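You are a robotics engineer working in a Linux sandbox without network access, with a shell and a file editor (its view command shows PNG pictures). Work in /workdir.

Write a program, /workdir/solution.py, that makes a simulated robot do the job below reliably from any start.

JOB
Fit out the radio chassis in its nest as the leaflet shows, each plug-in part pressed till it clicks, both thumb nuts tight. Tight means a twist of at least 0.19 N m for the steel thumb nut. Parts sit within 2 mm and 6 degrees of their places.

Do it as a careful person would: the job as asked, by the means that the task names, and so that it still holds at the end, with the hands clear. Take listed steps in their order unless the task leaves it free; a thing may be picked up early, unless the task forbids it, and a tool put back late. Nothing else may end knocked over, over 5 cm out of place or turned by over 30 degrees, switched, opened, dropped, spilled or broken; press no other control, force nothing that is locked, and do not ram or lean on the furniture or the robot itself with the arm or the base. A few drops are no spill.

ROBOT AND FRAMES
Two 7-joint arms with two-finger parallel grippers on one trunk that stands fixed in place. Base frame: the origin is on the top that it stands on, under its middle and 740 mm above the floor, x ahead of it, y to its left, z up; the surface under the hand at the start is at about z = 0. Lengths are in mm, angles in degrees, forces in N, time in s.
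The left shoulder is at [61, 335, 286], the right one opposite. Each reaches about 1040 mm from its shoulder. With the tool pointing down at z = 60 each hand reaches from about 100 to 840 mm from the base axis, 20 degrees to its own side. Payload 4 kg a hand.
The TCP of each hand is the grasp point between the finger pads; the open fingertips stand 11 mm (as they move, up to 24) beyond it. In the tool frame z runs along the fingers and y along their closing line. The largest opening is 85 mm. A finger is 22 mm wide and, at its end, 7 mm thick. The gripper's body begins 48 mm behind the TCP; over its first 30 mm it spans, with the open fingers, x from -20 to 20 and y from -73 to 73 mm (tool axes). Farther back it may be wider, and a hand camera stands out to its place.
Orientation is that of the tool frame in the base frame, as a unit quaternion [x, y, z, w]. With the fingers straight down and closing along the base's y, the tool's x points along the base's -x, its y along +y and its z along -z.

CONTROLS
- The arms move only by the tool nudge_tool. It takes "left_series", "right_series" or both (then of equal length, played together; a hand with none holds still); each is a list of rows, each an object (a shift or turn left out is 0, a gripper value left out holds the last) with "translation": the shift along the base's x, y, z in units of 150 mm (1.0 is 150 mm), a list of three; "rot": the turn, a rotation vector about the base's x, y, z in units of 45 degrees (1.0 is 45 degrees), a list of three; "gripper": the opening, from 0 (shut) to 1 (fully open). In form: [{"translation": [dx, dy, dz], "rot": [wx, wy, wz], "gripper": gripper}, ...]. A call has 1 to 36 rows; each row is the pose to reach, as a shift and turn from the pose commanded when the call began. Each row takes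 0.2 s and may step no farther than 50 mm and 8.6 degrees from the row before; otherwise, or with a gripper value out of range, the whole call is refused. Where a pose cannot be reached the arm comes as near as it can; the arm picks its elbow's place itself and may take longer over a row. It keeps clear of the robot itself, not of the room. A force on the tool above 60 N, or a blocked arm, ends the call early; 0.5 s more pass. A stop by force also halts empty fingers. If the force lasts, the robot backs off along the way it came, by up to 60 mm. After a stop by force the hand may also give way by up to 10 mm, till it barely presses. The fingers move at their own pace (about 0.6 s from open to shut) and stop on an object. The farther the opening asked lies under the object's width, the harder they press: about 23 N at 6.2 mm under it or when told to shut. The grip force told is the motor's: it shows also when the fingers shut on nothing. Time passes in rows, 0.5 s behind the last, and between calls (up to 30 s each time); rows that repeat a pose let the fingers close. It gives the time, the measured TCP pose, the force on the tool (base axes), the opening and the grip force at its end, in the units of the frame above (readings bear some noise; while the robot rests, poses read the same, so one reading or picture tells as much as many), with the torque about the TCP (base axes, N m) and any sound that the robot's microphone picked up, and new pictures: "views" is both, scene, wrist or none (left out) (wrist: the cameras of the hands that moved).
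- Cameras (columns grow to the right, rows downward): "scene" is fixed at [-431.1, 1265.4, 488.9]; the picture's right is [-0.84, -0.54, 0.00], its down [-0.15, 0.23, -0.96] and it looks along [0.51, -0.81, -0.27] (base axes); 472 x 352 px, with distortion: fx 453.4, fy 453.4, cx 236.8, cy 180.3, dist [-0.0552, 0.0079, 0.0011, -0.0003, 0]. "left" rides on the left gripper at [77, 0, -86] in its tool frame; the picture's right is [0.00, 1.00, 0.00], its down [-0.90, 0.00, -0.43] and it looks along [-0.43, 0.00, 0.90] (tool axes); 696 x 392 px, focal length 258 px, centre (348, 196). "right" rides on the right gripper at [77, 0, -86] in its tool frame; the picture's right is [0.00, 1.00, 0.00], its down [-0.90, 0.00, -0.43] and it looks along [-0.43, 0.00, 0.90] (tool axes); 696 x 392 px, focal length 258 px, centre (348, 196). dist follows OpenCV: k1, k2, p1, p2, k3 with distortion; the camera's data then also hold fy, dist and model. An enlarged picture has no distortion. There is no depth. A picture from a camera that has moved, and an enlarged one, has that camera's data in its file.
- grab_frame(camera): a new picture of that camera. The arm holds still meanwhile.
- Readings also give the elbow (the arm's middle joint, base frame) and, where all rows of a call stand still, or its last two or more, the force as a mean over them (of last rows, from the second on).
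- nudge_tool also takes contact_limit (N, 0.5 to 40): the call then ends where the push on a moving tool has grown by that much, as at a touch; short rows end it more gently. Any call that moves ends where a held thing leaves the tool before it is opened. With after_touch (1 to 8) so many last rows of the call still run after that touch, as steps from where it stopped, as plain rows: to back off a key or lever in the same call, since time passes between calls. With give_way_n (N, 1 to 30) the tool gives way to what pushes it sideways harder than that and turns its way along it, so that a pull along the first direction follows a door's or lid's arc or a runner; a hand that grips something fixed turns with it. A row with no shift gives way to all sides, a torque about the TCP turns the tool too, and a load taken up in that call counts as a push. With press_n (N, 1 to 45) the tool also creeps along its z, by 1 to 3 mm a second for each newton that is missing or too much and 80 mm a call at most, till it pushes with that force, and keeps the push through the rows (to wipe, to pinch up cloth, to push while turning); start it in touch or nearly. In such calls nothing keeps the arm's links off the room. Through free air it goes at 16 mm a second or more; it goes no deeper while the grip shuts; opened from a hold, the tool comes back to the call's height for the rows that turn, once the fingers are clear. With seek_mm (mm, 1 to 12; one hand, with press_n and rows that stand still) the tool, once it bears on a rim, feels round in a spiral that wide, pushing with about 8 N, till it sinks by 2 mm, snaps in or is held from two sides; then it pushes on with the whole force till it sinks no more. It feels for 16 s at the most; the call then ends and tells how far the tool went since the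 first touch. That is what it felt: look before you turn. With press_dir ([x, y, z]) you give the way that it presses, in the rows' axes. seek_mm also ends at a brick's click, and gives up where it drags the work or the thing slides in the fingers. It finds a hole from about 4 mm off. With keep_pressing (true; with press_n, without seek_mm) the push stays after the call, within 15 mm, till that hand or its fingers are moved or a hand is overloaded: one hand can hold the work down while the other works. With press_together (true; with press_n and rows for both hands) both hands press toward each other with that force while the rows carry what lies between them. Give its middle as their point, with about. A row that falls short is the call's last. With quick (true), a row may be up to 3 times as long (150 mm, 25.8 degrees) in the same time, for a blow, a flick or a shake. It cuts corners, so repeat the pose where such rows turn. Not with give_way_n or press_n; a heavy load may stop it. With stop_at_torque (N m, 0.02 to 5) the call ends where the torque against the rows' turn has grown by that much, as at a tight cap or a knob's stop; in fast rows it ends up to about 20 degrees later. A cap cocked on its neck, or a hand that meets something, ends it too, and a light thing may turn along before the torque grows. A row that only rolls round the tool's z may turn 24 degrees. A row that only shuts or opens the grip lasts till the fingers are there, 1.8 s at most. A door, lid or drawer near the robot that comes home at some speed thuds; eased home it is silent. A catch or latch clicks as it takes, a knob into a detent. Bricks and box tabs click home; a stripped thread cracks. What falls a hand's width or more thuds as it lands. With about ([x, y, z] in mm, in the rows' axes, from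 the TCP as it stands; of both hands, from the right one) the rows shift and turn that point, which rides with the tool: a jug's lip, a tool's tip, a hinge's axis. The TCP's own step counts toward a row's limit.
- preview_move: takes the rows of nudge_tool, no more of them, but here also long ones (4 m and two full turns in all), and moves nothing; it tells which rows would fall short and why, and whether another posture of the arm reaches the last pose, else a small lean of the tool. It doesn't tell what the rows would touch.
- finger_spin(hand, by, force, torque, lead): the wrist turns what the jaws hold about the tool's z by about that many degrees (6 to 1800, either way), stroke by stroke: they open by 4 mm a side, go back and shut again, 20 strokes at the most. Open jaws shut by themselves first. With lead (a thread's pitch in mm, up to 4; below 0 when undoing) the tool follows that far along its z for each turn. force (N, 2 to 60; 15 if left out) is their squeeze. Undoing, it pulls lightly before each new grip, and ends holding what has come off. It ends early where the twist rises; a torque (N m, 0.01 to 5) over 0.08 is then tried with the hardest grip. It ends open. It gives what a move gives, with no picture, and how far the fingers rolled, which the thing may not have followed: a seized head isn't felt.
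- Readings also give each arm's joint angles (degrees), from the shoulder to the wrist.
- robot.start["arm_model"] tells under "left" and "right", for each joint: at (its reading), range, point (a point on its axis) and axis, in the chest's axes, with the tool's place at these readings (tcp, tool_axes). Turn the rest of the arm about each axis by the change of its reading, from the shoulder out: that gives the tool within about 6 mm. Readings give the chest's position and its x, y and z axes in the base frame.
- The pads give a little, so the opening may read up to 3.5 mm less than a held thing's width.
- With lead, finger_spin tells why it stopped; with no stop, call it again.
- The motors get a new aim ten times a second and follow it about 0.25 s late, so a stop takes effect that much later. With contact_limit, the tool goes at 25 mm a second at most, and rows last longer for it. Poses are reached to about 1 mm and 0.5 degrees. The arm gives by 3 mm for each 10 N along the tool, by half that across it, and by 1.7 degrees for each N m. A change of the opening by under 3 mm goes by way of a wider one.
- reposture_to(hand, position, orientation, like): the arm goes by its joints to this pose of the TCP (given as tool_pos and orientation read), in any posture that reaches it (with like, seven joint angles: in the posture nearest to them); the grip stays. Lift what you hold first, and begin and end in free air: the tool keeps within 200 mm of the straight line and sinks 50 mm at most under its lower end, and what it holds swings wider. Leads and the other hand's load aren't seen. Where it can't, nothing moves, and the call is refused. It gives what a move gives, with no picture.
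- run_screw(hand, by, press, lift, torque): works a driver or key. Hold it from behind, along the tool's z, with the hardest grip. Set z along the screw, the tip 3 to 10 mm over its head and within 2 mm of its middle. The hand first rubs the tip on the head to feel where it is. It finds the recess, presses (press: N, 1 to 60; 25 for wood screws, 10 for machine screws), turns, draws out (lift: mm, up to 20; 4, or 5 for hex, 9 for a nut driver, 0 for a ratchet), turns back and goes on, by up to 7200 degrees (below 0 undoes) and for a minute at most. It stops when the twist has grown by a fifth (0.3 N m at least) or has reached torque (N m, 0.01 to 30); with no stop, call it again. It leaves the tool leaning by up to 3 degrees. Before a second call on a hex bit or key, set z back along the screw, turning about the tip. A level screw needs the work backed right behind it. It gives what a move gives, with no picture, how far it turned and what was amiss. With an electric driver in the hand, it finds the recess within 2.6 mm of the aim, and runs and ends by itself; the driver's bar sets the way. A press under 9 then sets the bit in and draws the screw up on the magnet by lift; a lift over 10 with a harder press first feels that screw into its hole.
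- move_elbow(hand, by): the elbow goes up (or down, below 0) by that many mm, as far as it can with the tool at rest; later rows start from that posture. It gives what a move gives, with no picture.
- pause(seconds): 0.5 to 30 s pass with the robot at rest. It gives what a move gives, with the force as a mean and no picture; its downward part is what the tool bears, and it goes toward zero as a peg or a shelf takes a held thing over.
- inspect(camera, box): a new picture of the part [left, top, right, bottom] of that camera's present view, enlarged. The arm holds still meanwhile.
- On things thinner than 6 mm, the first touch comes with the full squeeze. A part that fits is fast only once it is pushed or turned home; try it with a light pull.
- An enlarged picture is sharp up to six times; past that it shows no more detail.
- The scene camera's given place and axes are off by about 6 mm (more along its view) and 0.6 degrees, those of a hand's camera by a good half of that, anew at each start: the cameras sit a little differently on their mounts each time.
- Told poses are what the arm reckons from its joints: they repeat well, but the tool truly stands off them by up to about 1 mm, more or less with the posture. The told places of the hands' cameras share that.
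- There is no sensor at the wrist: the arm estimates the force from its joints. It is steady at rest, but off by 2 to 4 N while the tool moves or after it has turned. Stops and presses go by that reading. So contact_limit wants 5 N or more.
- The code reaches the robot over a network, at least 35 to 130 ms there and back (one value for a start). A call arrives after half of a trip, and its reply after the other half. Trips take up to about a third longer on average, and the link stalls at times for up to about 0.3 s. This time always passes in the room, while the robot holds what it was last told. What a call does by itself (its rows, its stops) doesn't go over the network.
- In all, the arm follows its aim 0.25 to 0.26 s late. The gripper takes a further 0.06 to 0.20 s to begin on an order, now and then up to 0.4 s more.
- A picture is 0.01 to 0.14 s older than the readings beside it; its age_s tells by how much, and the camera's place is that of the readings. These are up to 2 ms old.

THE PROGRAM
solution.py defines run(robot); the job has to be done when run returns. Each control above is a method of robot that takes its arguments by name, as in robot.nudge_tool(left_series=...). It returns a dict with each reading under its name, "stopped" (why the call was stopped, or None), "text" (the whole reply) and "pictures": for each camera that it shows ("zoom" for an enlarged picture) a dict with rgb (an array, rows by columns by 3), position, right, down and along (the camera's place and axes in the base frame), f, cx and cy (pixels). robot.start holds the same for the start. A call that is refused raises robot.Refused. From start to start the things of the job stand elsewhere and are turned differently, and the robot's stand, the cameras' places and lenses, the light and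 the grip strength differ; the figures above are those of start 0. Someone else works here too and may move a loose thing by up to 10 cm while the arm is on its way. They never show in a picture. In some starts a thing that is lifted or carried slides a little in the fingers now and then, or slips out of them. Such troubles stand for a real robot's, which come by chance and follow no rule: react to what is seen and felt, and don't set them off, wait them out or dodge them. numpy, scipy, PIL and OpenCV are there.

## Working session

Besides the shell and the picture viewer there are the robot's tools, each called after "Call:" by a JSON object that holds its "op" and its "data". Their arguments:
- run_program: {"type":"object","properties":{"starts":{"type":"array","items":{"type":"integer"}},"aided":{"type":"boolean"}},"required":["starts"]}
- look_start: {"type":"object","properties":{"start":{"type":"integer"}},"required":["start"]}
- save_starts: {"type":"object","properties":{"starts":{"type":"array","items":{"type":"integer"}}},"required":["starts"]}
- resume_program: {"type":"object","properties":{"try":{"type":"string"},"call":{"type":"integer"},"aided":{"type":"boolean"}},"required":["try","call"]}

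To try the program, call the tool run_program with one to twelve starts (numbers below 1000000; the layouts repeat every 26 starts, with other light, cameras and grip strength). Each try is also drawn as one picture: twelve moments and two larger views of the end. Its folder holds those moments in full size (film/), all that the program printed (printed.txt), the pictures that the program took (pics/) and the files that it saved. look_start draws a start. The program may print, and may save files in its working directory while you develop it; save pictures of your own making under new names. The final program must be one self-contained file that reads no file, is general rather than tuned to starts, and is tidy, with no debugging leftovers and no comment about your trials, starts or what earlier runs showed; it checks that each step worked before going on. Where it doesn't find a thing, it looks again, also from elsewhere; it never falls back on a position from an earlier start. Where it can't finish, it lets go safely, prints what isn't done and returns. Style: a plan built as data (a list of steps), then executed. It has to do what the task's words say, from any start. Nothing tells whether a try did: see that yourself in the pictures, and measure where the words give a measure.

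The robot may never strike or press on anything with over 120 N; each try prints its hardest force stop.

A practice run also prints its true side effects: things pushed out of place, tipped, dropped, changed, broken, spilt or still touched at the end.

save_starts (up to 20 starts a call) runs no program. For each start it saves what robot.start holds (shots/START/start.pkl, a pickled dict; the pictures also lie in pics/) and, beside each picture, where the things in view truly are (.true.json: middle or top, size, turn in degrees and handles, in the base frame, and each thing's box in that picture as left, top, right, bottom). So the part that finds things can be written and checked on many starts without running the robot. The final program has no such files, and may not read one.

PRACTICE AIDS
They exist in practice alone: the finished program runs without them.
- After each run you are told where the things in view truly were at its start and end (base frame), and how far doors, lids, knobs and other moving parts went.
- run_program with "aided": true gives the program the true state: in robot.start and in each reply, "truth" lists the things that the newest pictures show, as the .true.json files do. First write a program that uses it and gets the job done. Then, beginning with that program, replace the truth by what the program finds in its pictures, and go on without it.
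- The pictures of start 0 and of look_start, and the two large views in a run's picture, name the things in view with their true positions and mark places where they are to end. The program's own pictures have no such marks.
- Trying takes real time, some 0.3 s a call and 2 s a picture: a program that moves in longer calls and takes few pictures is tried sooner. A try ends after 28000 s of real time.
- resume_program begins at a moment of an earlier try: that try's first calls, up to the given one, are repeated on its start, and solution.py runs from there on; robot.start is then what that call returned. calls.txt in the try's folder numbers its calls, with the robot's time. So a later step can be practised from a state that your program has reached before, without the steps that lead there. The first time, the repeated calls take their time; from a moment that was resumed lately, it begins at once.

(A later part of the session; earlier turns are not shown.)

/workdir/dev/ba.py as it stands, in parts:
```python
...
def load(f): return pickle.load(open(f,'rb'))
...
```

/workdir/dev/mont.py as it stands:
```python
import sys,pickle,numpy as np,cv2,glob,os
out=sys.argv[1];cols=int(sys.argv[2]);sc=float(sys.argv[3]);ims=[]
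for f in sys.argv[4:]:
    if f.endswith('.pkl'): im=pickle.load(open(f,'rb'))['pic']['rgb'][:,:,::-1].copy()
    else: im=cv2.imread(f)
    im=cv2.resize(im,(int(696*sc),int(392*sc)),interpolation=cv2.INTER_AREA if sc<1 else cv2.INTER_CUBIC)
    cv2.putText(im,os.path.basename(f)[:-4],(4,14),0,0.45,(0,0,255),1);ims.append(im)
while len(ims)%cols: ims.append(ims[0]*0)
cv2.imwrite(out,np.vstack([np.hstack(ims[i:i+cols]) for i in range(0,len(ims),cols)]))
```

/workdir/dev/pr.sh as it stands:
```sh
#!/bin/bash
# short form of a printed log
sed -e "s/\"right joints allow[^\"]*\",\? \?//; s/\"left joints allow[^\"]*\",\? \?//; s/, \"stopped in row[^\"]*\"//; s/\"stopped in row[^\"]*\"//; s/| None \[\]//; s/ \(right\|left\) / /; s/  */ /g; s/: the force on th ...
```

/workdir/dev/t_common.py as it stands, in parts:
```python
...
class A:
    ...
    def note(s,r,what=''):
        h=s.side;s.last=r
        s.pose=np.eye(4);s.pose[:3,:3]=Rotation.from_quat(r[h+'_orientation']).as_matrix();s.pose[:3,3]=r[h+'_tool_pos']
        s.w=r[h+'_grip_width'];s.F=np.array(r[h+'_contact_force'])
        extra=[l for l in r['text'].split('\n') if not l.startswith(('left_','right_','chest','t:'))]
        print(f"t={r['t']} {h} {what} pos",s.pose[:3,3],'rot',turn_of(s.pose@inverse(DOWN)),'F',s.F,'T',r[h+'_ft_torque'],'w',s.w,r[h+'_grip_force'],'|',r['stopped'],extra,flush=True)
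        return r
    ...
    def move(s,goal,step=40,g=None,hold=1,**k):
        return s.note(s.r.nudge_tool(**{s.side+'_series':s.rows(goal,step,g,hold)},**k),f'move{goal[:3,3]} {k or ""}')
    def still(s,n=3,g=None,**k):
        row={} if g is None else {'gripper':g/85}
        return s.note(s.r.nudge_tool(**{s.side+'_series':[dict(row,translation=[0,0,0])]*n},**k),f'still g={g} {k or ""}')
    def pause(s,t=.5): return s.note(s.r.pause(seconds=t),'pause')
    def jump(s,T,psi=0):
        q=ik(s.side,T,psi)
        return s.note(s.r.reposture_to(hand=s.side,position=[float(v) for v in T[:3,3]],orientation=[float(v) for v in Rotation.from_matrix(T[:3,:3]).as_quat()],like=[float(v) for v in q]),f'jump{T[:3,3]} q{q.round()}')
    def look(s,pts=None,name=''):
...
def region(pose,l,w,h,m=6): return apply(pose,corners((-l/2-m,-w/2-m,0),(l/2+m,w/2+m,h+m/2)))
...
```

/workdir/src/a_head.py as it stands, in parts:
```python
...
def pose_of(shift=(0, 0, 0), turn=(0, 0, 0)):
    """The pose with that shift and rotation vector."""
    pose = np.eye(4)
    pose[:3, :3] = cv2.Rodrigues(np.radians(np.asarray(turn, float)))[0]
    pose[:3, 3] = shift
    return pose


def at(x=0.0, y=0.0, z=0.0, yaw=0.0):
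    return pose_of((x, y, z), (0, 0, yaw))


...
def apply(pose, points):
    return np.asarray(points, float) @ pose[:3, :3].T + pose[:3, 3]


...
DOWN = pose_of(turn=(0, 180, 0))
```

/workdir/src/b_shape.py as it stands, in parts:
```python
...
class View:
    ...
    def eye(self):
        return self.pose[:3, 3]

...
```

```bash
cd /workdir; dev/pr.sh runs/007_start1/printed.txt | tail -n +101 | grep -v "look\|jump\|pause" | sed -e 's/ T \[[^]]*\]//; s/t=[0-9.]* //; s/move\[[^]]*\]/mv/' | cut -c1-170
```

```text
board [-0.01 -0.39 0.13] [ 0.13 -0.13 0.01] 0.7273099041406311
mv pos [292.2 125.5 71.8] rot [ -0.51 0. -89.35] F [-0.8 -1.5 -0.5] w 12.9 22.8 
mv pos [292. 125.3 72.9] rot [ 0.13 -0.13 -89.84] F [-0.6 -1.9 -0.4] w 12.9 22.2 
 part in socket [0.44 0.02 9.86]
mv {'contact_limit': 5} pos [292.3 124.7 67.8] rot [ 0. 0.38 -89.84] F [-1.2 -0.7 0.4] w 12.9 22.7 | stopped in row 7 (right hand) TOUCH []
 part in socket [0.85 0.04 4.75]
still g=None {'press_n': 8} pos [292.5 125.1 66.6] rot [ -0.13 0.13 -89.92] F [-2.5 -4.7 7.4] w 12.9 22.7 
 part in socket [0.61 0.29 3.56]
still g=None {'press_n': 15} pos [292.4 125.1 62.3] rot [ 0. 0.13 -89.92] F [-1.5 -4.2 8.8] w 12.9 22.8 | None ['heard: snap']
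 part in socket [ 0.53 0.25 -0.74]
still g=None {'press_n': 22} pos [292.5 125. 61.8] rot [ 0.13 0.25 -89.84] F [-3.7 -8.8 22.1] w 12.9 22.9 
 part in socket [ 0.51 0.35 -1.24]
still g=None {'press_n': 30} pos [292.7 125.7 60.5] rot [ 0.25 0.25 -89.59] F [ -4.9 -10.3 27.1] w 13.3 22.8 
 part in socket [-0.26 0.6 -2.54]
still g=19 pos [292.6 125.7 60.6] rot [ 0.13 0.25 -89.59] F [-1. 0. -0.2] w 19.2 0.1 
mv pos [292.2 125.7 116.5] rot [ 0.25 0.25 -89.59] F [-0.4 0.3 -0.4] w 19.2 0.1 
===== can
still g=34 pos [456.3 -58.9 112. ] rot [ 0.13 0. -84.81] F [-0.1 -0.1 -0.9] w 34.0 0.0 
part [456.44 -57.89 -0. ] -85.38646096536856 0.7659725187673203
mv pos [455.6 -57.8 43.3] rot [ -0.25 0.13 -85.79] F [-0.6 0.9 0.4] w 34.0 0.0 
mv {'contact_limit': 8} pos [457.2 -57.8 31.8] rot [ -0.13 0.13 -85.38] F [-0.6 -0.6 0.4] w 34.0 0.1 
still g=0 pos [457.2 -57.8 31.8] rot [ -0.13 0.13 -85.38] F [-0.7 -0.5 0.4] w 21.8 22.9 
part [457.41 -57.64 -0. ] -85.55753113155592 0.6602850891197579 in tool [-0.8 -0.03 32.04]
mv pos [457.3 -58.1 122.4] rot [ 0.25 -0.13 -85.22] F [-0.7 -0.8 -0.4] w 21.8 23.1 
mv pos [245.7 176.7 89.8] rot [ -0.25 0.13 -90.32] F [-0.9 -1.2 -0.3] w 21.8 22.6 
part in tool [-1.08 -0.04 32.32] [ 0.03 -0.18 -0.02] 0.705115587739616
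board [ 0.13 -0.37 -0.12] [0.26 0.08 0.12] 0.7575536729443854
mv pos [246.1 175.4 63.3] rot [ -0.13 0. -90.32] F [-0.9 -0.3 -0.3] w 21.8 23.1 
mv pos [244.9 176.8 62.5] rot [ -0.25 0.13 -89.84] F [-0.1 -1. -0.2] w 21.8 22.6 
 part in socket [-0.32 -0.69 8.39]
mv {'contact_limit': 5} pos [244.9 176.9 57.4] rot [ 0.13 -0.64 -89.84] F [-0.1 -0.2 2. ] w 21.8 23.0 | stopped in row 10 (right hand) TOUCH []
 part in socket [-0.29 -0.29 3.29]
still g=None {'press_n': 8} pos [245. 176.3 53.5] rot [ 0.13 -0.51 -89.84] F [ 0.8 -1.8 3.5] w 21.8 22.9 | None ['heard: snap']
 part in socket [ 0.25 -0.24 -0.61]
still g=None {'press_n': 15} pos [245. 176.3 53.5] rot [ 0.13 -0.51 -89.84] F [-0.3 -4.8 14.3] w 21.8 22.7 
 part in socket [ 0.25 -0.24 -0.61]
still g=None {'press_n': 22} pos [245.1 176.4 53.2] rot [ 0.25 -0.51 -89.84] F [-1.3 -7.1 21.1] w 21.8 22.8 
 part in socket [ 0.11 -0.1 -0.91]
still g=None {'press_n': 30} pos [245.3 177. 50.8] rot [ 0.25 -0.38 -89.68] F [ -3.5 -11.2 30.2] w 21.8 23.4 
 part in socket [-0.54 0.05 -3.31]
still g=28 pos [244.9 177.2 51.8] rot [ 0.13 -0.64 -89.84] F [ 1.1 -0.2 0.5] w 28.1 0.1 | None ['heard: pop']
mv pos [245.3 177. 105.9] rot [ 0.38 -0.64 -89.84] F [-0.8 0.3 -0.4] w 28.1 0.1 
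===== relay1
still g=27 pos [ 253.2 -147.6 114.2] rot [ 0.16 -0.33 -160.77] F [-2.7 -0.8 0.5] w 26.6 0.0 
part [ 253.91 -147.26 -0. ] -161.49468389841343 0.8763514059548603
mv pos [ 253.8 -147.8 49.5] rot [ -0.49 0.16 -161.81] F [-0.8 -1.9 -0.2] w 26.6 0.2 
mv {'contact_limit': 8} pos [ 253.6 -147.5 34.1] rot [ 0.16 0.49 -161.24] F [-0.7 -0.8 1.2] w 26.6 0.0 
still g=0 pos [ 253.6 -147.5 34.2] rot [ 0.33 0.49 -161.24] F [ 0. -0.3 1.8] w 14.8 22.2 
part [ 253.93 -146.49 -0. ] -160.60801546806985 0.552272343062911 in tool [ 0.19 -0.06 34.23]
mv pos [ 253.7 -147.4 125. ] rot [ 0.16 0.49 -161.24] F [-0.8 -0.6 -0.5] w 14.8 23.1 
mv pos [245.8 146.3 92.6] rot [ -0.13 0.38 -91.13] F [1. 3.2 2.1] w 14.8 22.7 
part in tool [ 0.55 -0.02 34.48] [-0. 1.18 0. ] 0.8034609477400153
board [ 0.43 -0.6 0.3 ] [ 0.23 0.06 -0.04] 0.7432746941722407
mv pos [245.4 144.5 65.7] rot [ -0.13 0.38 -91.13] F [1. 1.5 0.1] w 14.8 22.5 
mv pos [244.9 145.4 65.9] rot [ 0. 0.38 -91.21] F [ 1.7 1.4 -0.8] w 14.8 22.7 
 part in socket [-0.26 -0.3 9.09]
mv {'contact_limit': 5} pos [245.3 144.9 61.4] rot [ -0.13 0.38 -91.21] F [-0.8 0.5 1.6] w 14.8 23.4 | stopped in row 8 (right hand) TOUCH []
 part in socket [0.27 0.05 4.59]
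still g=None {'press_n': 8} pos [245.3 144.9 61. ] rot [ 0. 0.38 -91.21] F [-2.1 -1.3 8.8] w 14.8 23.0 
 part in socket [0.23 0.1 4.19]
still g=None {'press_n': 15} pos [245.2 145. 59.1] rot [ -0.13 0.26 -91.13] F [-3.3 -4.1 13.1] w 14.8 22.9 
 part in socket [ 0.22 -0.01 2.29]
still g=None {'press_n': 22} pos [245.2 145.1 55.9] rot [ 0. 0.26 -91.13] F [-4.1 -6.2 19.8] w 14.8 23.2 | None ['heard: snap']
 part in socket [ 0.06 0.04 -0.91]
still g=None {'press_n': 30} pos [245.3 146. 53.5] rot [ 0.13 0.38 -91.13] F [-4.4 -7.8 27. ] w 14.8 22.5 
 part in socket [-0.94 0.12 -3.31]
still g=21 pos [245.2 145.9 53.7] rot [ -0.13 0.38 -91.13] F [-1.3 -0.3 1.6] w 21.1 0.1 
mv pos [244.9 145.2 110. ] rot [ 0.13 0.38 -91.13] F [-1.1 1.1 0.4] w 21.1 0.1 
===== green
still g=17 pos [246.7 -86.5 114. ] rot [ -0.31 0. -149.87] F [-2.5 -0.3 1.4] w 17.8 0.1 
part [247.94 -84.44 -0. ] -150.32388637376744 0.9481072615063114
mv pos [248.3 -84.2 46.4] rot [ 0.16 0. -150.34] F [-2.7 -1.4 1.7] w 17.8 0.0 
mv {'contact_limit': 8} pos [248.1 -84.5 34.5] rot [ 0.16 0. -150.34] F [-0.3 1.7 1.8] w 17.0 0.1 
still g=0 pos [248.2 -84.4 34.6] rot [ 0.16 0. -150.34] F [-0.4 1.5 1.6] w 5.2 20.2 
part [246.36 -84.56 0. ] -152.1357814462176 0.8145035679898316 in tool [-1.89 0.13 34.61]
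mv pos [247.7 -84.3 124.4] rot [ 0.16 0. -150.34] F [ 1.4 0.2 -0.8] w 5.2 20.8 
mv pos [261.6 96.8 91.6] rot [ 0. 0.13 -88.7 ] F [ 2.8 1.7 -0.1] w 5.2 20.2 
part in tool [-1.75 0.18 34.67] [-0.15 1.17 0.25] 0.7775896872212819
board [ 0.28 -0.37 0.07] [ 0.04 -0.01 -0.11] 0.681166507631721
mv pos [261.8 96.2 66.8] rot [ 0. 0.13 -88.7 ] F [ 1.9 2.4 -0.6] w 5.2 21.1 
mv pos [261.5 97. 66.5] rot [ 0. 0.13 -88.7 ] F [2.6 2.4 0.2] w 5.2 21.1 
 part in socket [-0.61 -0.14 9.22]
mv {'contact_limit': 5} pos [261.7 95.4 62. ] rot [ -0.25 -0.13 -88.87] F [-0.7 0.1 0. ] w 5.2 20.6 | stopped in row 7 (right hand) TOUCH []
 part in socket [1.17 0.08 4.73]
still g=None {'press_n': 8} pos [261.9 95.6 60.4] rot [ -0.51 -0.13 -88.78] F [-1.7 -4.3 6.8] w 4.8 20.2 
 part in socket [1.06 0.19 3.14]
still g=None {'press_n': 15} pos [262.1 95.6 56. ] rot [ -0.25 -0.25 -88.87] F [-1.7 -4.2 9.8] w 4.8 20.7 | None ['heard: snap']
 part in socket [ 0.99 0.54 -1.27]
still g=None {'press_n': 22} pos [262.3 95.6 55.5] rot [ -0.13 -0.13 -88.87] F [-2.9 -7.8 21.7] w 4.8 20.3 
 part in socket [ 0.89 0.73 -1.77]
still g=None {'press_n': 30} pos [262.2 96.2 53.2] rot [ -0.13 -0.13 -88.87] F [-4.8 -9.7 27.4] w 4.8 20.4 
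 part in socket [ 0.28 0.63 -4.07]
still g=11 pos [262.1 96.2 53.6] rot [ -0.13 0. -88.87] F [-0.4 -0.1 0. ] w 10.7 0.1 
mv pos [261.9 96.8 109.7] rot [ -0.13 0. -88.87] F [-0.3 0. -0.7] w 10.7 0.0 
===== sink
still g=32 pos [ 526.2 -181. 115.9] rot [ -0.14 -0.14 -127.13] F [-2.7 -1.2 0.7] w 31.8 0.1 
part [ 525.71 -179.93 -0. ] -127.29690168470648 0.6307639844952442
mv pos [ 525.7 -180.1 53.7] rot [ 0.14 0. -127.02] F [-2. -1.4 0. ] w 31.8 0.1 
mv {'contact_limit': 8} pos [ 525.2 -179.6 36. ] rot [ 0.14 0. -127.64] F [0. 0.1 1.4] w 31.8 0.1 
still g=0 pos [ 525.2 -179.6 36. ] rot [ 0.14 0. -127.64] F [-0.1 -0.2 1.1] w 20.0 22.8 
part [ 524.62 -179.32 -0. ] -127.84390593309982 0.6453346218499374 in tool [-0.8 -0.08 35.97]
mv pos [ 525.7 -179.4 126.3] rot [ 0.14 0. -127.64] F [ 1.2 -0.4 -0.9] w 20.0 22.7 
mv pos [246.5 218.3 93.4] rot [ 0. 0. -90.16] F [ 1.4 1. -1.4] w 20.0 23.0 
part in tool [-1.06 -0.06 35.95] [ 0.02 -1.52 0.05] 0.8072352971460396
board [-0.28 -0.22 0.13] [ 0.2 -0.04 0.08] 0.5269059440880138
mv pos [246. 218.4 67. ] rot [ -0.13 -0.13 -90.16] F [ 1.9 1. -1.6] w 20.0 22.8 
mv pos [246.1 218.5 67.2] rot [ 0. 0. -90.16] F [ 1.8 0.6 -1.6] w 20.0 22.8 
 part in socket [0.41 0.16 9.03]
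mv {'contact_limit': 5} pos [246.1 219.9 64.9] rot [ 0.76 0. -90.16] F [ 0.4 -1.5 1.5] w 20.0 22.8 | stopped in row 6 (right hand) TOUCH []
 part in socket [-1.31 0.45 6.73]
still g=None {'press_n': 8} pos [246.1 220.1 64.7] rot [ 0.51 0.25 -90.16] F [ 0.4 -2.1 7.4] w 20.0 23.1 
 part in socket [-1.51 0.25 6.53]
still g=None {'press_n': 15} pos [246.4 220.1 64.5] rot [ 0.64 0.51 -90.16] F [-0.5 -3.3 13. ] w 20.0 22.9 
 part in socket [-1.66 0.5 6.33]
still g=None {'press_n': 22} pos [246.3 220.7 63.7] rot [ 0.51 0.38 -90.4 ] F [-2.4 -6.5 21.4] w 20.0 22.6 
 part in socket [-2.16 0.39 5.53]
still g=None {'press_n': 30} pos [246.1 221.1 56.7] rot [ 0.51 0.38 -90.16] F [-1.9 -5.3 23.1] w 20.0 22.5 
 part in socket [-2.59 0.18 -1.46]
still g=26 pos [246. 220.8 56.7] rot [ 0.51 0.25 -90.32] F [0.3 0.8 1.8] w 25.9 0.1 
mv pos [246.2 219.9 113.4] rot [ 0.51 -0.13 -90.32] F [-0.2 -0.1 1. ] w 25.9 0.2 
===== tuner
still g=25 pos [ 399.9 -349.1 120.4] rot [ -0.26 0.13 -97.87] F [0.6 0.3 1.1] w 24.8 0.0 
part [ 400.3 -348.13 0. ] -98.03987573367108 0.7959015998491464
mv pos [ 400.2 -347.6 57.1] rot [ 0.26 0. -97.87] F [-0.7 -0.5 1.3] w 24.8 0.0 
mv {'contact_limit': 8} pos [ 400.8 -348.3 40.5] rot [ 0.39 0. -98.44] F [-0.1 1.2 -0.5] w 24.8 0.0 
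still g=0 pos [ 400.7 -348.3 40.6] rot [ -0.39 0. -98.44] F [-0.3 0.9 -0.1] w 13.3 23.0 
part [ 400.64 -348.16 0. ] -98.57554825957575 0.866468107754191 in tool [-0.64 0.14 40.71]
mv pos [ 400.9 -348.4 130.3] rot [ -0.13 -0.13 -98.44] F [ 0.8 0.6 -0.9] w 13.3 23.0 
mv pos [293.1 196.1 98.1] rot [ -0.25 -0.25 -90.49] F [-0.1 1.4 -1.3] w 13.3 22.7 
part in tool [-1.11 0.08 40.05] [ 0.04 -1.13 -0.02] 0.8691164259414741
board [-0.09 -0.36 -0.11] [ 0. 0.01 -0.24] 0.45392668489163246
mv pos [292.9 196.9 71.9] rot [ -0.25 0.25 -90.49] F [ 0.7 0.2 -1.3] w 12.9 22.8 
mv pos [292.9 196.9 71.9] rot [ -0.38 0.13 -90.49] F [ 1.2 0.4 -1.5] w 12.9 23.3 
 part in socket [-0.53 -0.01 9.08]
mv {'contact_limit': 5} pos [292.9 195.8 63.7] rot [ -0.38 0.13 -90.49] F [-0.3 0.2 2.5] w 12.9 22.8 | stopped in row 12 (right hand) TOUCH []
 part in socket [0.55 0.02 0.88]
still g=None {'press_n': 8} pos [292.6 195.7 62.9] rot [ -0.38 0.13 -90.49] F [-0.2 -2. 7.8] w 12.9 22.7 | None ['heard: snap']
 part in socket [ 0.65 -0.27 0.08]
still g=None {'press_n': 15} pos [292.6 195.7 62.9] rot [ -0.51 0. -90.49] F [-1.3 -4.8 14.5] w 12.9 22.6 
 part in socket [ 0.76 -0.27 0.08]
still g=None {'press_n': 22} pos [292.6 195.8 62.6] rot [ -0.38 0. -90.49] F [-2.4 -7.7 22.6] w 12.9 23.3 
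 part in socket [ 0.6 -0.22 -0.22]
still g=None {'press_n': 30} pos [292.7 197.2 57.8] rot [ 0. 0.13 -90.49] F [-2.7 -5. 23.6] w 12.9 22.6 
 part in socket [-1.04 -0.01 -5.02]
still g=19 pos [292.5 196.7 57.7] rot [ 0. 0.13 -90.49] F [-0.4 0.7 1.5] w 18.9 0.0 
mv pos [292.9 195.3 114.5] rot [ -0.51 -0.25 -90.49] F [-1. 2.1 0.6] w 19.2 0.0 
```

```bash
cd /workdir; ls runs/007_start1/*.pkl | xargs -n1 basename | tr '\n' ' '; python dev/mont.py pics/m.png 4 0.58 runs/007_start1/r*_{boardheld,boardover,boarddown,seated}.pkl runs/007_start1/r*_wireless_{gripped,over,in,done}.pkl runs/007_start1/r*_green_{gripped,over,in,done}.pkl runs/007_start1/r*_sink_{gripped,over,in,done}.pkl runs/007_start1/r*_tuner{,_gripped,_over,_done}.pkl  runs/007_start1/r*_{can,relay1}_{over,done}.pkl
```

```text
r001_cal.pkl r002_cal.pkl r003_cal.pkl r004_cal.pkl r005_s.pkl r006_board.pkl r007_boardheld.pkl r008_boardup.pkl r009_boardover.pkl r010_boarddown.pkl r011_seated.pkl r012_wireless.pkl r013_wireless_gripped.pkl r014_wireless_over.pkl r015_wireless_board.pkl r016_wireless_in.pkl r017_wireless_done.pkl r018_can.pkl r019_can_gripped.pkl r020_can_over.pkl r021_can_board.pkl r022_can_in.pkl r023_can_done.pkl r024_relay1.pkl r025_relay1_gripped.pkl r026_relay1_over.pkl r027_relay1_board.pkl r028_relay1_in.pkl r029_relay1_done.pkl r030_green.pkl r031_green_gripped.pkl r032_green_over.pkl r033_green_board.pkl r034_green_in.pkl r035_green_done.pkl r036_sink.pkl r037_sink_gripped.pkl r038_sink_over.pkl r039_sink_board.pkl r040_sink_in.pkl r041_sink_done.pkl r042_tuner.pkl r043_tuner_gripped.pkl r044_tuner_over.pkl r045_tuner_board.pkl r046_tuner_in.pkl r047_tuner_done.pkl state.pkl 
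```

View /workdir/pics/m.png

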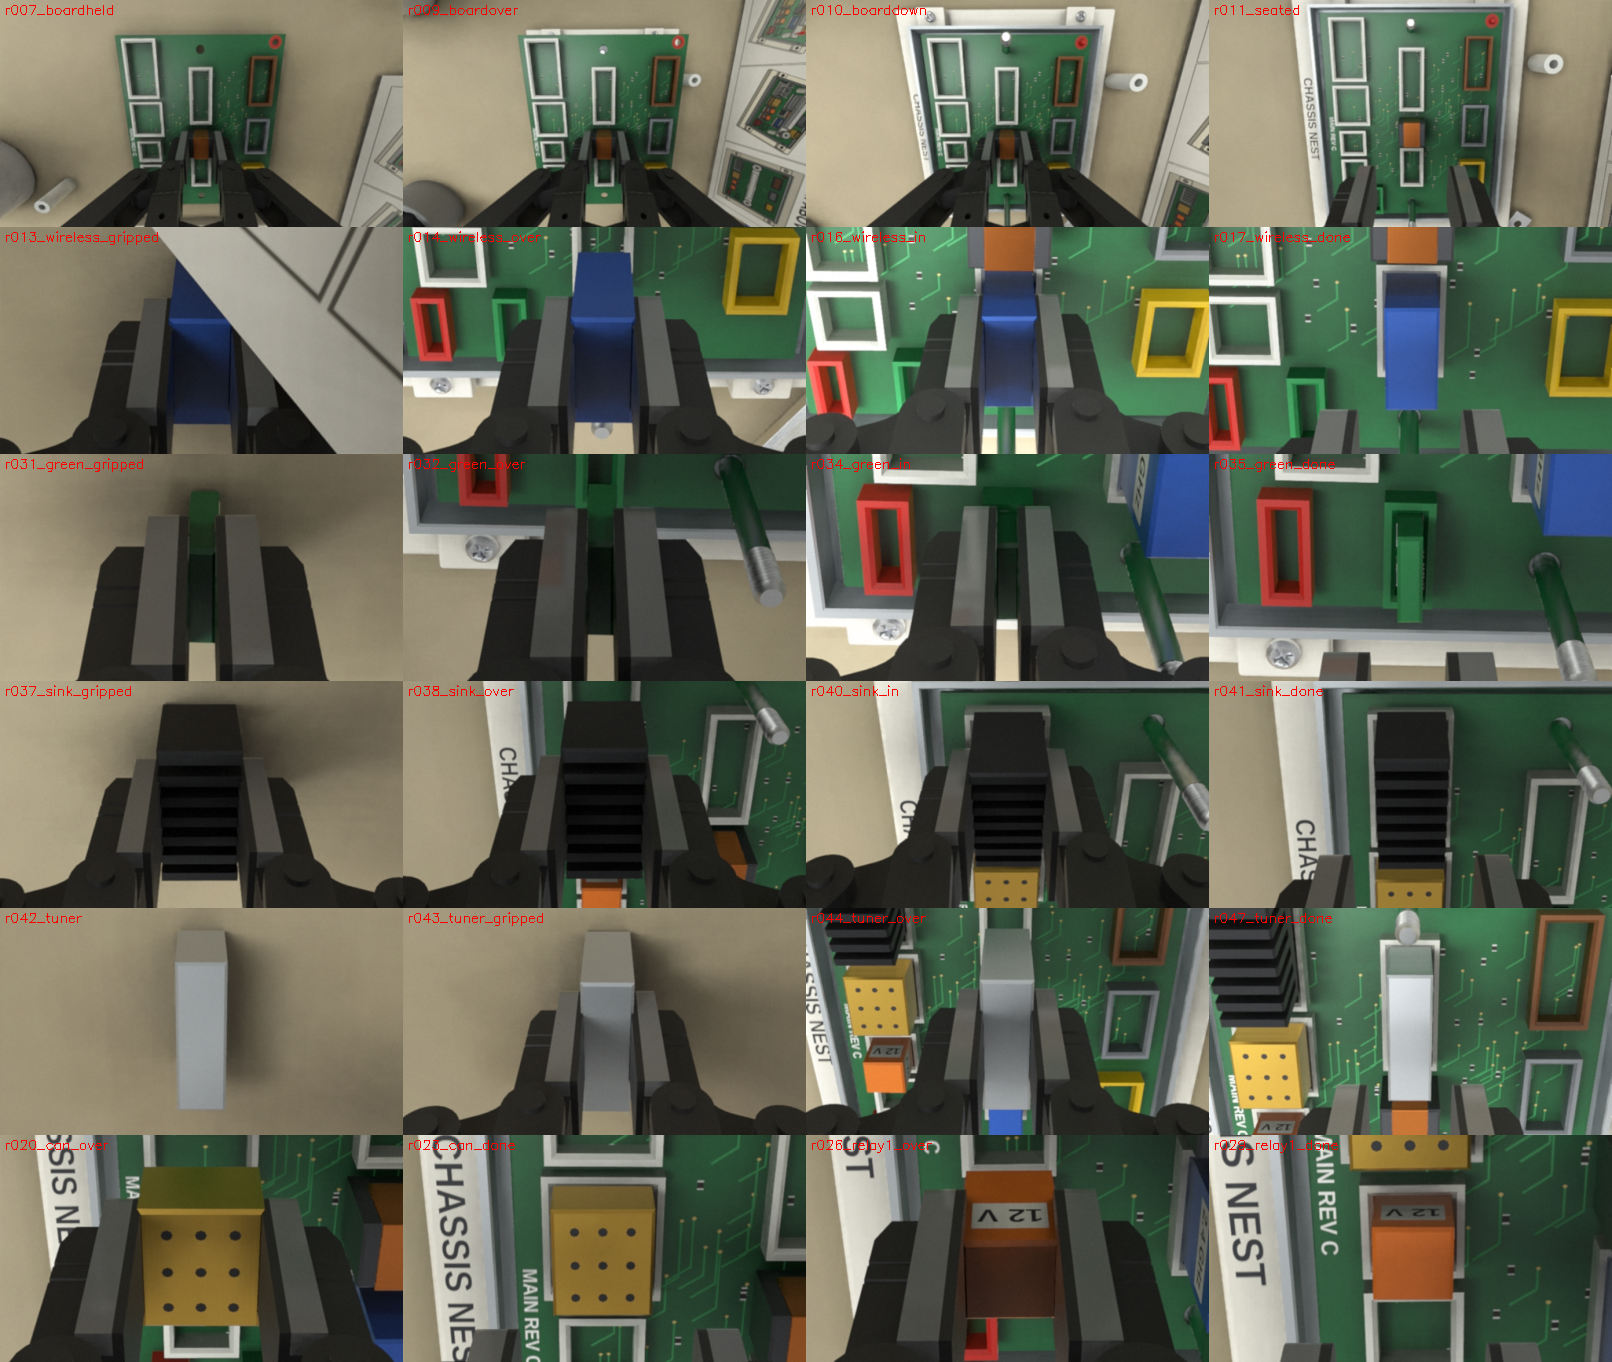

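```bash
cd /workdir; python - <<'E'
import pickle,numpy as np
ch,b,m=pickle.load(open('runs/007_start1/state.pkl','rb'))
open('dev/st1.py','w').write('\nCH1=np.array(%s)\nB1=np.array(%s)\nM1=np.array(%s)\n'%(ch.tolist(),b.tolist(),m.tolist()))
E
cat > dev/t2.py <<'E'
def run(robot):
    R=A(robot,'right');R.mount=M1;ch,b=CH1,B1
    log=[]
    def step(d=(0,0,0),w=(0,0,0),n=1,**k):
        rows=[{'translation':list(np.array(d)*i/n/150),'rot':list(np.array(w)*i/n/45)} for i in range(1,n+1)]
        r=robot.nudge_tool(right_series=rows+rows[-1:],**k)
        log.append((d,w,r['right_tool_pos'],r['right_orientation'],r['right_joint angles']))
    R.jump(at(380,-100,150,180+30)@DOWN)
    step()
    for ax in range(3):
        for i in range(14): step(np.eye(3)[ax]*.25)
    for ax in range(3):
        for i in range(8): step(w=np.eye(3)[ax]*.15)
    for i in range(6): step((0,0,-7.3),n=4,contact_limit=8)
    for i in range(4): step((13.3,-7.1,3),n=2)
    pickle.dump(log,open('log.pkl','wb'))
    R.pause()
    # side views
    def side(P,l,w,h,az,pitch,name,dist=60):
        T=at(*P[:2,3],h/2,az)@DOWN@pose_of(turn=(0,pitch,0))@at(0,0,-dist-24)
        R.jump(T);R.look(region(P,l,w,h),name)
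    R.still(3,g=85)
    N=at(393,-170,0)
    for p in(0,-20,-40): side(N,25,25,17,20,p,'nut',70)
    R.jump(at(380,-100,200,180+30)@DOWN)
    Br=at(355,-6,0,57)
    for az,p in((57,0),(57,-30),(-33,-30),(147,0)):
        T=at(*apply(Br,[-62,0,0])[:2],8,az)@DOWN@pose_of(turn=(0,p,0))@at(0,0,-100)
        R.jump(T);R.look(region(Br@at(-62),44,18,16),'bridge_end');R.look(region(Br,166,18,16),'bridge')
    R.jump(at(380,-100,200,180+30)@DOWN)
    # press on the can with shut fingers
    S=b@at(-14,-47,1.6)
    R.jump(at(*S[:2,3],130,-90)@DOWN);R.still(4,g=0)
    R.move(at(*S[:2,3],21.6+16+24+8,-90)@DOWN)
    R.note(robot.nudge_tool(right_series=[{'translation':[0,0,-i/150]} for i in range(1,20)],contact_limit=12),'press')
    R.pause()
    R.note(robot.nudge_tool(right_series=[{'translation':[0,0,5/150]}]*2),'up5')
    R.still(3,press_n=15);R.pause()
    R.note(robot.nudge_tool(right_series=[{'translation':[0,0,1.2/150]}]*2),'up1.2')
    R.note(robot.nudge_tool(right_series=[{'translation':[0,0,40/150]}]*2),'up40')
    R.look(region(S,26,22,16,20),'can')
E
cat src/a_head.py src/b_shape.py src/c_fit.py dev/t_common.py dev/st1.py dev/t2.py > solution.py; python -c "import solution"
```

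```text
(no output)
```

Call:
{"op": "resume_program", "data": {"try": "007_start1", "call": 214, "aided": true}}

```text
start 1: the program crashed; ended at 408 s after 85 calls; force stops 0; side effects: none; picture: runs/008_start1/film.png
truly, at the start (base frame, mm): green main board middle [292.0, 382.0, 24.0], turned -90.0 degrees; white spacer middle [398.0, 206.0, 16.0], turned -45.0 degrees; white spacer middle [142.0, 314.0, 16.0], turned 118.0 degrees; hold-down bridge middle [355.0, -6.0, 8.0], turned 57.0 degrees; brown power connector middle [438.0, 514.0, 12.0], turned 165.0 degrees; grey speaker connector middle [155.0, 674.0, 12.0], turned 178.0 degrees; yellow phone connector middle [316.0, 543.0, 12.0], turned -50.0 degrees; silver tuner middle [400.0, -349.0, 15.0], turned 82.0 degrees; blue wireless module middle [547.0, -40.0, 15.0], turned 112.0 degrees; black heat sink middle [526.0, -181.0, 13.0], turned 53.0 degrees; gold shield can middle [456.0, -59.0, 8.0], turned -85.0 degrees; orange relay middle [253.0, -148.0, 11.0], turned 19.0 degrees; orange relay middle [385.0, -256.0, 11.0], turned -78.0 degrees; green blade fuse middle [247.0, -86.0, 10.0], turned 30.0 degrees; steel thumb nut middle [150.0, -333.0, 9.0], turned -136.0 degrees; steel thumb nut middle [393.0, -170.0, 9.0], turned -5.0 degrees
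truly, at the end (base frame, mm): green main board middle [292.0, 160.0, 32.0], turned -90.0 degrees; white spacer middle [398.0, 206.0, 16.0], turned -45.0 degrees; white spacer middle [142.0, 314.0, 16.0], turned 118.0 degrees; hold-down bridge middle [355.0, -6.0, 8.0], turned 57.0 degrees; brown power connector middle [438.0, 514.0, 12.0], turned 165.0 degrees; grey speaker connector middle [155.0, 674.0, 12.0], turned 178.0 degrees; yellow phone connector middle [316.0, 543.0, 12.0], turned -50.0 degrees; silver tuner middle [292.0, 194.0, 37.0], turned 89.0 degrees; blue wireless module middle [292.0, 123.0, 37.0], turned 90.0 degrees; black heat sink middle [246.0, 219.0, 39.0], turned 90.0 degrees; gold shield can middle [245.0, 174.0, 31.0], turned -90.0 degrees; orange relay middle [245.0, 144.0, 33.0], turned 89.0 degrees; orange relay middle [385.0, -256.0, 11.0], turned -78.0 degrees; green blade fuse middle [262.0, 93.0, 31.0], turned 91.0 degrees; steel thumb nut middle [150.0, -333.0, 9.0], turned -136.0 degrees; steel thumb nut middle [393.0, -170.0, 9.0], turned -5.0 degrees
t=304.8 right start pos [293.  195.2 114.6] rot [ -0.51  -0.25 -90.49] F [-1.   2.1  0.6] T [-0.23, -0.29, 0.01] w 19.2 0.0 | None ["right joints allow a turn about the tool's z of: [230.0, -180.0]"]
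t=307.2 right jump[ 380. -100.  150.] q[ 36.  23.  -0. 110.  -0.  47.  -6.] pos [ 380.3 -100.7  150. ] rot [  -0.16    0.16 -149.87] F [-2.4 -0.3  2.6] T [0.1, -0.28, 0.02] w 19.2 0.0 | None []
t=390.5 right pause pos [ 436.1 -125.6  121.2] rot [  -1.08    2.01 -148.77] F [ 0.7 -0.1  0. ] T [0.09, 0.12, 0.04] w 19.2 0.2 | None []
t=392.3 right still g=85  pos [ 436.1 -125.6  121.2] rot [  -1.08    2.01 -148.77] F [0.5 0.1 0.1] T [0.07, 0.1, 0.05] w 85.1 0.2 | None ["right joints allow a turn about the tool's z of: [240.0, -230.0]"]
t=401.5 right jump[ 393.  -170.   102.5] q[ 26.  26.  -0. 118.  -0.  37. 174.] pos [ 392.4 -170.   102.3] rot [-0.12  0.   20.04] F [ 7.4  4.6 -1.3] T [-0.53, 0.47, 0.04] w 85.1 0.1 | None []
   look nut tool by camera [ 392.68 -168.96  102.78] [-0.11 -0.08 20.04] f 1481.1
t=408.1 right jump[ 362.79 -181.     96.83] q[ 29.  18.  -0. 143. 106.   3.  66.] pos [ 363.  -181.2   96.4] rot [  3.59 -19.79  19.79] F [ 5.3  4.9 -2.7] T [-0.31, -0.03, 0.06] w 85.1 0.1 | None []
   look nut tool by camera [ 362.86 -179.95   96.94] [  3.68 -19.88  19.85] f 1583.2
Traceback (most recent call last):
  File "solution.py", line 428, in run
    for p in(0,-20,-40): side(N,25,25,17,20,p,'nut',70)
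                         ~~~~^^^^^^^^^^^^^^^^^^^^^^^^^^
  File "solution.py", line 425, in side
    R.jump(T);R.look(region(P,l,w,h),name)
    ~~~~~~^^^
  File "solution.py", line 362, in jump
    return s.note(s.r.reposture_to(hand=s.side,position=[float(v) for v in T[:3,3]],orientation=[float(v) for v in Rotation.from_matrix(T[:3,:3]).as_quat()],like=[float(v) for v in q]),f'jump{T[:3,3]} q{q.round()}')
                  ~~~~~~~~~~~~~~~~^^^^^^^^^^^^^^^^^^^^^^^^^^^^^^^^^^^^^^^^^^^^^^^^^^^^^^^^^^^^^^^^^^^^^^^^^^^^^^^^^^^^^^^^^^^^^^^^^^^^^^^^^^^^^^^^^^^^^^^^^^^^^^^^^^^^^^^^^^^^^^^^^^^^^^
Refused: it found no way there; nothing moved
```

```bash
cd /workdir/dev; python - <<'E'
from ba import *
log=load('../runs/008_start1/log.pkl')
c=np.zeros(3);cw=np.zeros(3);p0=np.array([380,-100,150.]);R0=(at(yaw=210)@DOWN)[:3,:3]
for d,w,p,q,j in log:
    c+=d;cw+=w
    r=Rotation.from_matrix(Rotation.from_quat(q).as_matrix()@R0.T).as_rotvec(degrees=True)
    print(c,cw,'|',np.array(p)-p0,r,'| err',np.array(p)-p0-c,r-cw)
E
```

```text
[0. 0. 0.] [0. 0. 0.] | [ 0.2 -0.2 -0.4] [-0.06  0.22  0.27] | err [ 0.2 -0.2 -0.4] [-0.06  0.22  0.27]
[0.25 0.   0.  ] [0. 0. 0.] | [ 0.2 -0.2 -0.3] [-0.06  0.22  0.27] | err [-0.05 -0.2  -0.3 ] [-0.06  0.22  0.27]
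[0.5 0.  0. ] [0. 0. 0.] | [ 0.2 -0.2 -0.3] [-0.06  0.22  0.27] | err [-0.3 -0.2 -0.3] [-0.06  0.22  0.27]
[0.75 0.   0.  ] [0. 0. 0.] | [ 0.3 -0.2 -0.3] [-0.06  0.22  0.27] | err [-0.45 -0.2  -0.3 ] [-0.06  0.22  0.27]
[1. 0. 0.] [0. 0. 0.] | [ 0.3 -0.2 -0.3] [-0.06  0.22  0.27] | err [-0.7 -0.2 -0.3] [-0.06  0.22  0.27]
[1.25 0.   0.  ] [0. 0. 0.] | [ 0.9  0.3 -0.7] [-0.06  0.22  0.27] | err [-0.35  0.3  -0.7 ] [-0.06  0.22  0.27]
[1.5 0.  0. ] [0. 0. 0.] | [ 0.9  0.3 -0.6] [-0.06  0.22  0.27] | err [-0.6  0.3 -0.6] [-0.06  0.22  0.27]
[1.75 0.   0.  ] [0. 0. 0.] | [ 0.9  0.3 -0.7] [-0.06  0.22  0.27] | err [-0.85  0.3  -0.7 ] [-0.06  0.22  0.27]
[2. 0. 0.] [0. 0. 0.] | [ 1.5 -0.5 -0.3] [-0.06  0.22  0.27] | err [-0.5 -0.5 -0.3] [-0.06  0.22  0.27]
[2.25 0.   0.  ] [0. 0. 0.] | [ 1.5 -0.4 -0.3] [-0.06  0.22  0.27] | err [-0.75 -0.4  -0.3 ] [-0.06  0.22  0.27]
[2.5 0.  0. ] [0. 0. 0.] | [ 1.5 -0.4 -0.3] [-0.06  0.22  0.27] | err [-1.  -0.4 -0.3] [-0.06  0.22  0.27]
[2.75 0.   0.  ] [0. 0. 0.] | [ 2.4  0.2 -0.6] [-0.06  0.22  0.27] | err [-0.35  0.2  -0.6 ] [-0.06  0.22  0.27]
[3. 0. 0.] [0. 0. 0.] | [ 2.4  0.2 -0.5] [-0.06  0.22  0.27] | err [-0.6  0.2 -0.5] [-0.06  0.22  0.27]
[3.25 0.   0.  ] [0. 0. 0.] | [ 2.4  0.2 -0.5] [-0.06  0.22  0.27] | err [-0.85  0.2  -0.5 ] [-0.06  0.22  0.27]
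[3.5 0.  0. ] [0. 0. 0.] | [ 2.4  0.2 -0.5] [-0.06  0.22  0.27] | err [-1.1  0.2 -0.5] [-0.06  0.22  0.27]
[3.5  0.25 0.  ] [0. 0. 0.] | [ 2.4  0.2 -0.5] [-0.06  0.22  0.27] | err [-1.1  -0.05 -0.5 ] [-0.06  0.22  0.27]
[3.5 0.5 0. ] [0. 0. 0.] | [ 2.4  0.2 -0.5] [-0.06  0.22  0.27] | err [-1.1 -0.3 -0.5] [-0.06  0.22  0.27]
[3.5  0.75 0.  ] [0. 0. 0.] | [ 2.4  0.2 -0.5] [-0.06  0.22  0.27] | err [-1.1  -0.55 -0.5 ] [-0.06  0.22  0.27]
[3.5 1.  0. ] [0. 0. 0.] | [ 2.7  0.4 -0.1] [-0.06  0.22  0.27] | err [-0.8 -0.6 -0.1] [-0.06  0.22  0.27]
[3.5  1.25 0.  ] [0. 0. 0.] | [2.7 0.4 0.1] [-0.06  0.22  0.27] | err [-0.8  -0.85  0.1 ] [-0.06  0.22  0.27]
[3.5 1.5 0. ] [0. 0. 0.] | [2.7 0.4 0.1] [-0.06  0.22  0.27] | err [-0.8 -1.1  0.1] [-0.06  0.22  0.27]
[3.5  1.75 0.  ] [0. 0. 0.] | [ 2.9  1.8 -0.2] [-0.06  0.22  0.27] | err [-0.6   0.05 -0.2 ] [-0.06  0.22  0.27]
[3.5 2.  0. ] [0. 0. 0.] | [ 2.9  1.7 -0.2] [-0.06  0.22  0.27] | err [-0.6 -0.3 -0.2] [-0.06  0.22  0.27]
[3.5  2.25 0.  ] [0. 0. 0.] | [ 2.9  1.7 -0.2] [-0.06  0.22  0.27] | err [-0.6  -0.55 -0.2 ] [-0.06  0.22  0.27]
[3.5 2.5 0. ] [0. 0. 0.] | [ 2.9  1.7 -0.2] [-0.06  0.22  0.27] | err [-0.6 -0.8 -0.2] [-0.06  0.22  0.27]
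[3.5  2.75 0.  ] [0. 0. 0.] | [ 2.9  1.7 -0.2] [-0.06  0.22  0.27] | err [-0.6  -1.05 -0.2 ] [-0.06  0.22  0.27]
[3.5 3.  0. ] [0. 0. 0.] | [ 2.9  1.7 -0.2] [-0.06  0.22  0.27] | err [-0.6 -1.3 -0.2] [-0.06  0.22  0.27]
[3.5  3.25 0.  ] [0. 0. 0.] | [2.3 2.8 0. ] [-0.06  0.22  0.27] | err [-1.2  -0.45  0.  ] [-0.06  0.22  0.27]
[3.5 3.5 0. ] [0. 0. 0.] | [2.3 2.8 0. ] [-0.06  0.22  0.27] | err [-1.2 -0.7  0. ] [-0.06  0.22  0.27]
[3.5  3.5  0.25] [0. 0. 0.] | [2.3 2.8 0. ] [-0.06  0.22  0.27] | err [-1.2  -0.7  -0.25] [-0.06  0.22  0.27]
[3.5 3.5 0.5] [0. 0. 0.] | [2.3 2.8 0. ] [-0.06  0.22  0.27] | err [-1.2 -0.7 -0.5] [-0.06  0.22  0.27]
[3.5  3.5  0.75] [0. 0. 0.] | [2.7 3.1 0.5] [-0.06  0.22  0.27] | err [-0.8  -0.4  -0.25] [-0.06  0.22  0.27]
[3.5 3.5 1. ] [0. 0. 0.] | [2.7 3.1 0.5] [-0.06  0.22  0.27] | err [-0.8 -0.4 -0.5] [-0.06  0.22  0.27]
[3.5  3.5  1.25] [0. 0. 0.] | [2.7 3.1 0.5] [-0.06  0.22  0.27] | err [-0.8  -0.4  -0.75] [-0.06  0.22  0.27]
[3.5 3.5 1.5] [0. 0. 0.] | [2.8 2.8 1.5] [-0.06  0.22  0.27] | err [-0.7 -0.7  0. ] [-0.06  0.22  0.27]
[3.5  3.5  1.75] [0. 0. 0.] | [2.7 2.8 1.4] [-0.06  0.22  0.27] | err [-0.8  -0.7  -0.35] [-0.06  0.22  0.27]
[3.5 3.5 2. ] [0. 0. 0.] | [2.7 2.8 1.4] [-0.06  0.22  0.27] | err [-0.8 -0.7 -0.6] [-0.06  0.22  0.27]
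[3.5  3.5  2.25] [0. 0. 0.] | [2.7 2.8 1.4] [-0.06  0.22  0.27] | err [-0.8  -0.7  -0.85] [-0.06  0.22  0.27]
[3.5 3.5 2.5] [0. 0. 0.] | [2.6 2.8 2.4] [-0.06  0.22  0.27] | err [-0.9 -0.7 -0.1] [-0.06  0.22  0.27]
[3.5  3.5  2.75] [0. 0. 0.] | [2.5 2.8 2.2] [-0.06  0.22  0.27] | err [-1.   -0.7  -0.55] [-0.06  0.22  0.27]
[3.5 3.5 3. ] [0. 0. 0.] | [2.6 2.8 2.2] [-0.06  0.22  0.27] | err [-0.9 -0.7 -0.8] [-0.06  0.22  0.27]
[3.5  3.5  3.25] [0. 0. 0.] | [2.5 2.8 2.2] [-0.06  0.22  0.27] | err [-1.   -0.7  -1.05] [-0.06  0.22  0.27]
[3.5 3.5 3.5] [0. 0. 0.] | [2.6 2.8 2.2] [-0.06  0.22  0.27] | err [-0.9 -0.7 -1.3] [-0.06  0.22  0.27]
[3.5 3.5 3.5] [0.15 0.   0.  ] | [2.5 2.8 2.2] [-0.06  0.22  0.27] | err [-1.  -0.7 -1.3] [-0.21  0.22  0.27]
[3.5 3.5 3.5] [0.3 0.  0. ] | [2.4 2.7 2.3] [ 0.17 -0.19  0.27] | err [-1.1 -0.8 -1.2] [-0.13 -0.19  0.27]
[3.5 3.5 3.5] [0.45 0.   0.  ] | [2.5 2.7 2.2] [ 0.17 -0.19  0.27] | err [-1.  -0.8 -1.3] [-0.28 -0.19  0.27]
[3.5 3.5 3.5] [0.6 0.  0. ] | [2.9 2.8 3.5] [0.66 0.18 0.27] | err [-0.6 -0.7  0. ] [0.06 0.18 0.27]
[3.5 3.5 3.5] [0.75 0.   0.  ] | [2.8 2.7 3.3] [0.66 0.18 0.27] | err [-0.7 -0.8 -0.2] [-0.09  0.18  0.27]
[3.5 3.5 3.5] [0.9 0.  0. ] | [2.8 2.7 3.4] [0.66 0.18 0.27] | err [-0.7 -0.8 -0.1] [-0.24  0.18  0.27]
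[3.5 3.5 3.5] [1.05 0.   0.  ] | [3.  2.8 3.3] [ 1.03 -0.32  0.27] | err [-0.5 -0.7 -0.2] [-0.02 -0.32  0.27]
[3.5 3.5 3.5] [1.2 0.  0. ] | [2.9 2.6 3.1] [1.42 0.02 0.27] | err [-0.6 -0.9 -0.4] [0.22 0.02 0.27]
[3.5 3.5 3.5] [1.2  0.15 0.  ] | [2.9 2.6 3.1] [1.42 0.02 0.27] | err [-0.6 -0.9 -0.4] [ 0.22 -0.13  0.27]
[3.5 3.5 3.5] [1.2 0.3 0. ] | [2.9 2.6 3.1] [1.42 0.02 0.27] | err [-0.6 -0.9 -0.4] [ 0.22 -0.28  0.27]
[3.5 3.5 3.5] [1.2  0.45 0.  ] | [2.9 2.7 3. ] [0.94 0.49 0.16] | err [-0.6 -0.8 -0.5] [-0.26  0.04  0.16]
[3.5 3.5 3.5] [1.2 0.6 0. ] | [2.9 2.7 3.1] [1.08 0.41 0.16] | err [-0.6 -0.8 -0.4] [-0.12 -0.19  0.16]
[3.5 3.5 3.5] [1.2  0.75 0.  ] | [2.9 2.7 3.1] [1.08 0.41 0.16] | err [-0.6 -0.8 -0.4] [-0.12 -0.34  0.16]
[3.5 3.5 3.5] [1.2 0.9 0. ] | [3.1 2.7 3. ] [1.23 1.16 0.16] | err [-0.4 -0.8 -0.5] [0.03 0.26 0.16]
[3.5 3.5 3.5] [1.2  1.05 0.  ] | [3.1 2.7 3.1] [1.23 1.16 0.16] | err [-0.4 -0.8 -0.4] [0.03 0.11 0.16]
[3.5 3.5 3.5] [1.2 1.2 0. ] | [3.  2.7 3.1] [1.23 1.16 0.16] | err [-0.5 -0.8 -0.4] [ 0.03 -0.04  0.16]
[3.5 3.5 3.5] [1.2  1.2  0.15] | [3.1 2.7 3.1] [1.23 1.16 0.16] | err [-0.4 -0.8 -0.4] [ 0.03 -0.04  0.01]
[3.5 3.5 3.5] [1.2 1.2 0.3] | [3.1 2.7 3.1] [1.23 1.16 0.16] | err [-0.4 -0.8 -0.4] [ 0.03 -0.04 -0.14]
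[3.5 3.5 3.5] [1.2  1.2  0.45] | [3.1 2.7 3.1] [1.23 1.16 0.16] | err [-0.4 -0.8 -0.4] [ 0.03 -0.04 -0.29]
[3.5 3.5 3.5] [1.2 1.2 0.6] | [3.1 2.7 3. ] [1.23 1.16 0.74] | err [-0.4 -0.8 -0.5] [ 0.03 -0.04  0.14]
[3.5 3.5 3.5] [1.2  1.2  0.75] | [3.1 2.7 3. ] [1.23 1.16 0.74] | err [-0.4 -0.8 -0.5] [ 0.03 -0.04 -0.01]
[3.5 3.5 3.5] [1.2 1.2 0.9] | [3.1 2.7 3. ] [1.23 1.16 0.74] | err [-0.4 -0.8 -0.5] [ 0.03 -0.04 -0.16]
[3.5 3.5 3.5] [1.2  1.2  1.05] | [3.1 2.7 3. ] [1.23 1.16 1.21] | err [-0.4 -0.8 -0.5] [ 0.03 -0.04  0.16]
[3.5 3.5 3.5] [1.2 1.2 1.2] | [3.1 2.7 3. ] [1.23 1.16 1.21] | err [-0.4 -0.8 -0.5] [ 0.03 -0.04  0.01]
[ 3.5  3.5 -3.8] [1.2 1.2 1.2] | [ 2.6  2.5 -4.9] [1.23 1.16 1.21] | err [-0.9 -1.  -1.1] [ 0.03 -0.04  0.01]
[  3.5   3.5 -11.1] [1.2 1.2 1.2] | [  2.5   2.3 -11.7] [1.23 1.16 1.21] | err [-1.  -1.2 -0.6] [ 0.03 -0.04  0.01]
[  3.5   3.5 -18.4] [1.2 1.2 1.2] | [  2.6   2.4 -19.1] [1.23 1.16 1.21] | err [-0.9 -1.1 -0.7] [ 0.03 -0.04  0.01]
[  3.5   3.5 -25.7] [1.2 1.2 1.2] | [  3.    2.6 -26.2] [1.23 1.16 1.21] | err [-0.5 -0.9 -0.5] [ 0.03 -0.04  0.01]
[  3.5   3.5 -33. ] [1.2 1.2 1.2] | [  2.4   2.2 -33.5] [1.23 1.16 1.21] | err [-1.1 -1.3 -0.5] [ 0.03 -0.04  0.01]
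[  3.5   3.5 -40.3] [1.2 1.2 1.2] | [  3.3   2.8 -40.5] [1.23 1.16 1.21] | err [-0.2 -0.7 -0.2] [ 0.03 -0.04  0.01]
[ 16.8  -3.6 -37.3] [1.2 1.2 1.2] | [ 16.2  -4.7 -38.8] [1.23 1.16 1.21] | err [-0.6 -1.1 -1.5] [ 0.03 -0.04  0.01]
[ 30.1 -10.7 -34.3] [1.2 1.2 1.2] | [ 29.5 -11.8 -34.7] [1.23 1.16 1.21] | err [-0.6 -1.1 -0.4] [ 0.03 -0.04  0.01]
[ 43.4 -17.8 -31.3] [1.2 1.2 1.2] | [ 43.1 -18.3 -31.8] [1.23 1.16 1.21] | err [-0.3 -0.5 -0.5] [ 0.03 -0.04  0.01]
[ 56.7 -24.9 -28.3] [1.2 1.2 1.2] | [ 56.2 -25.6 -28.8] [1.23 1.16 1.21] | err [-0.5 -0.7 -0.5] [ 0.03 -0.04  0.01]
```

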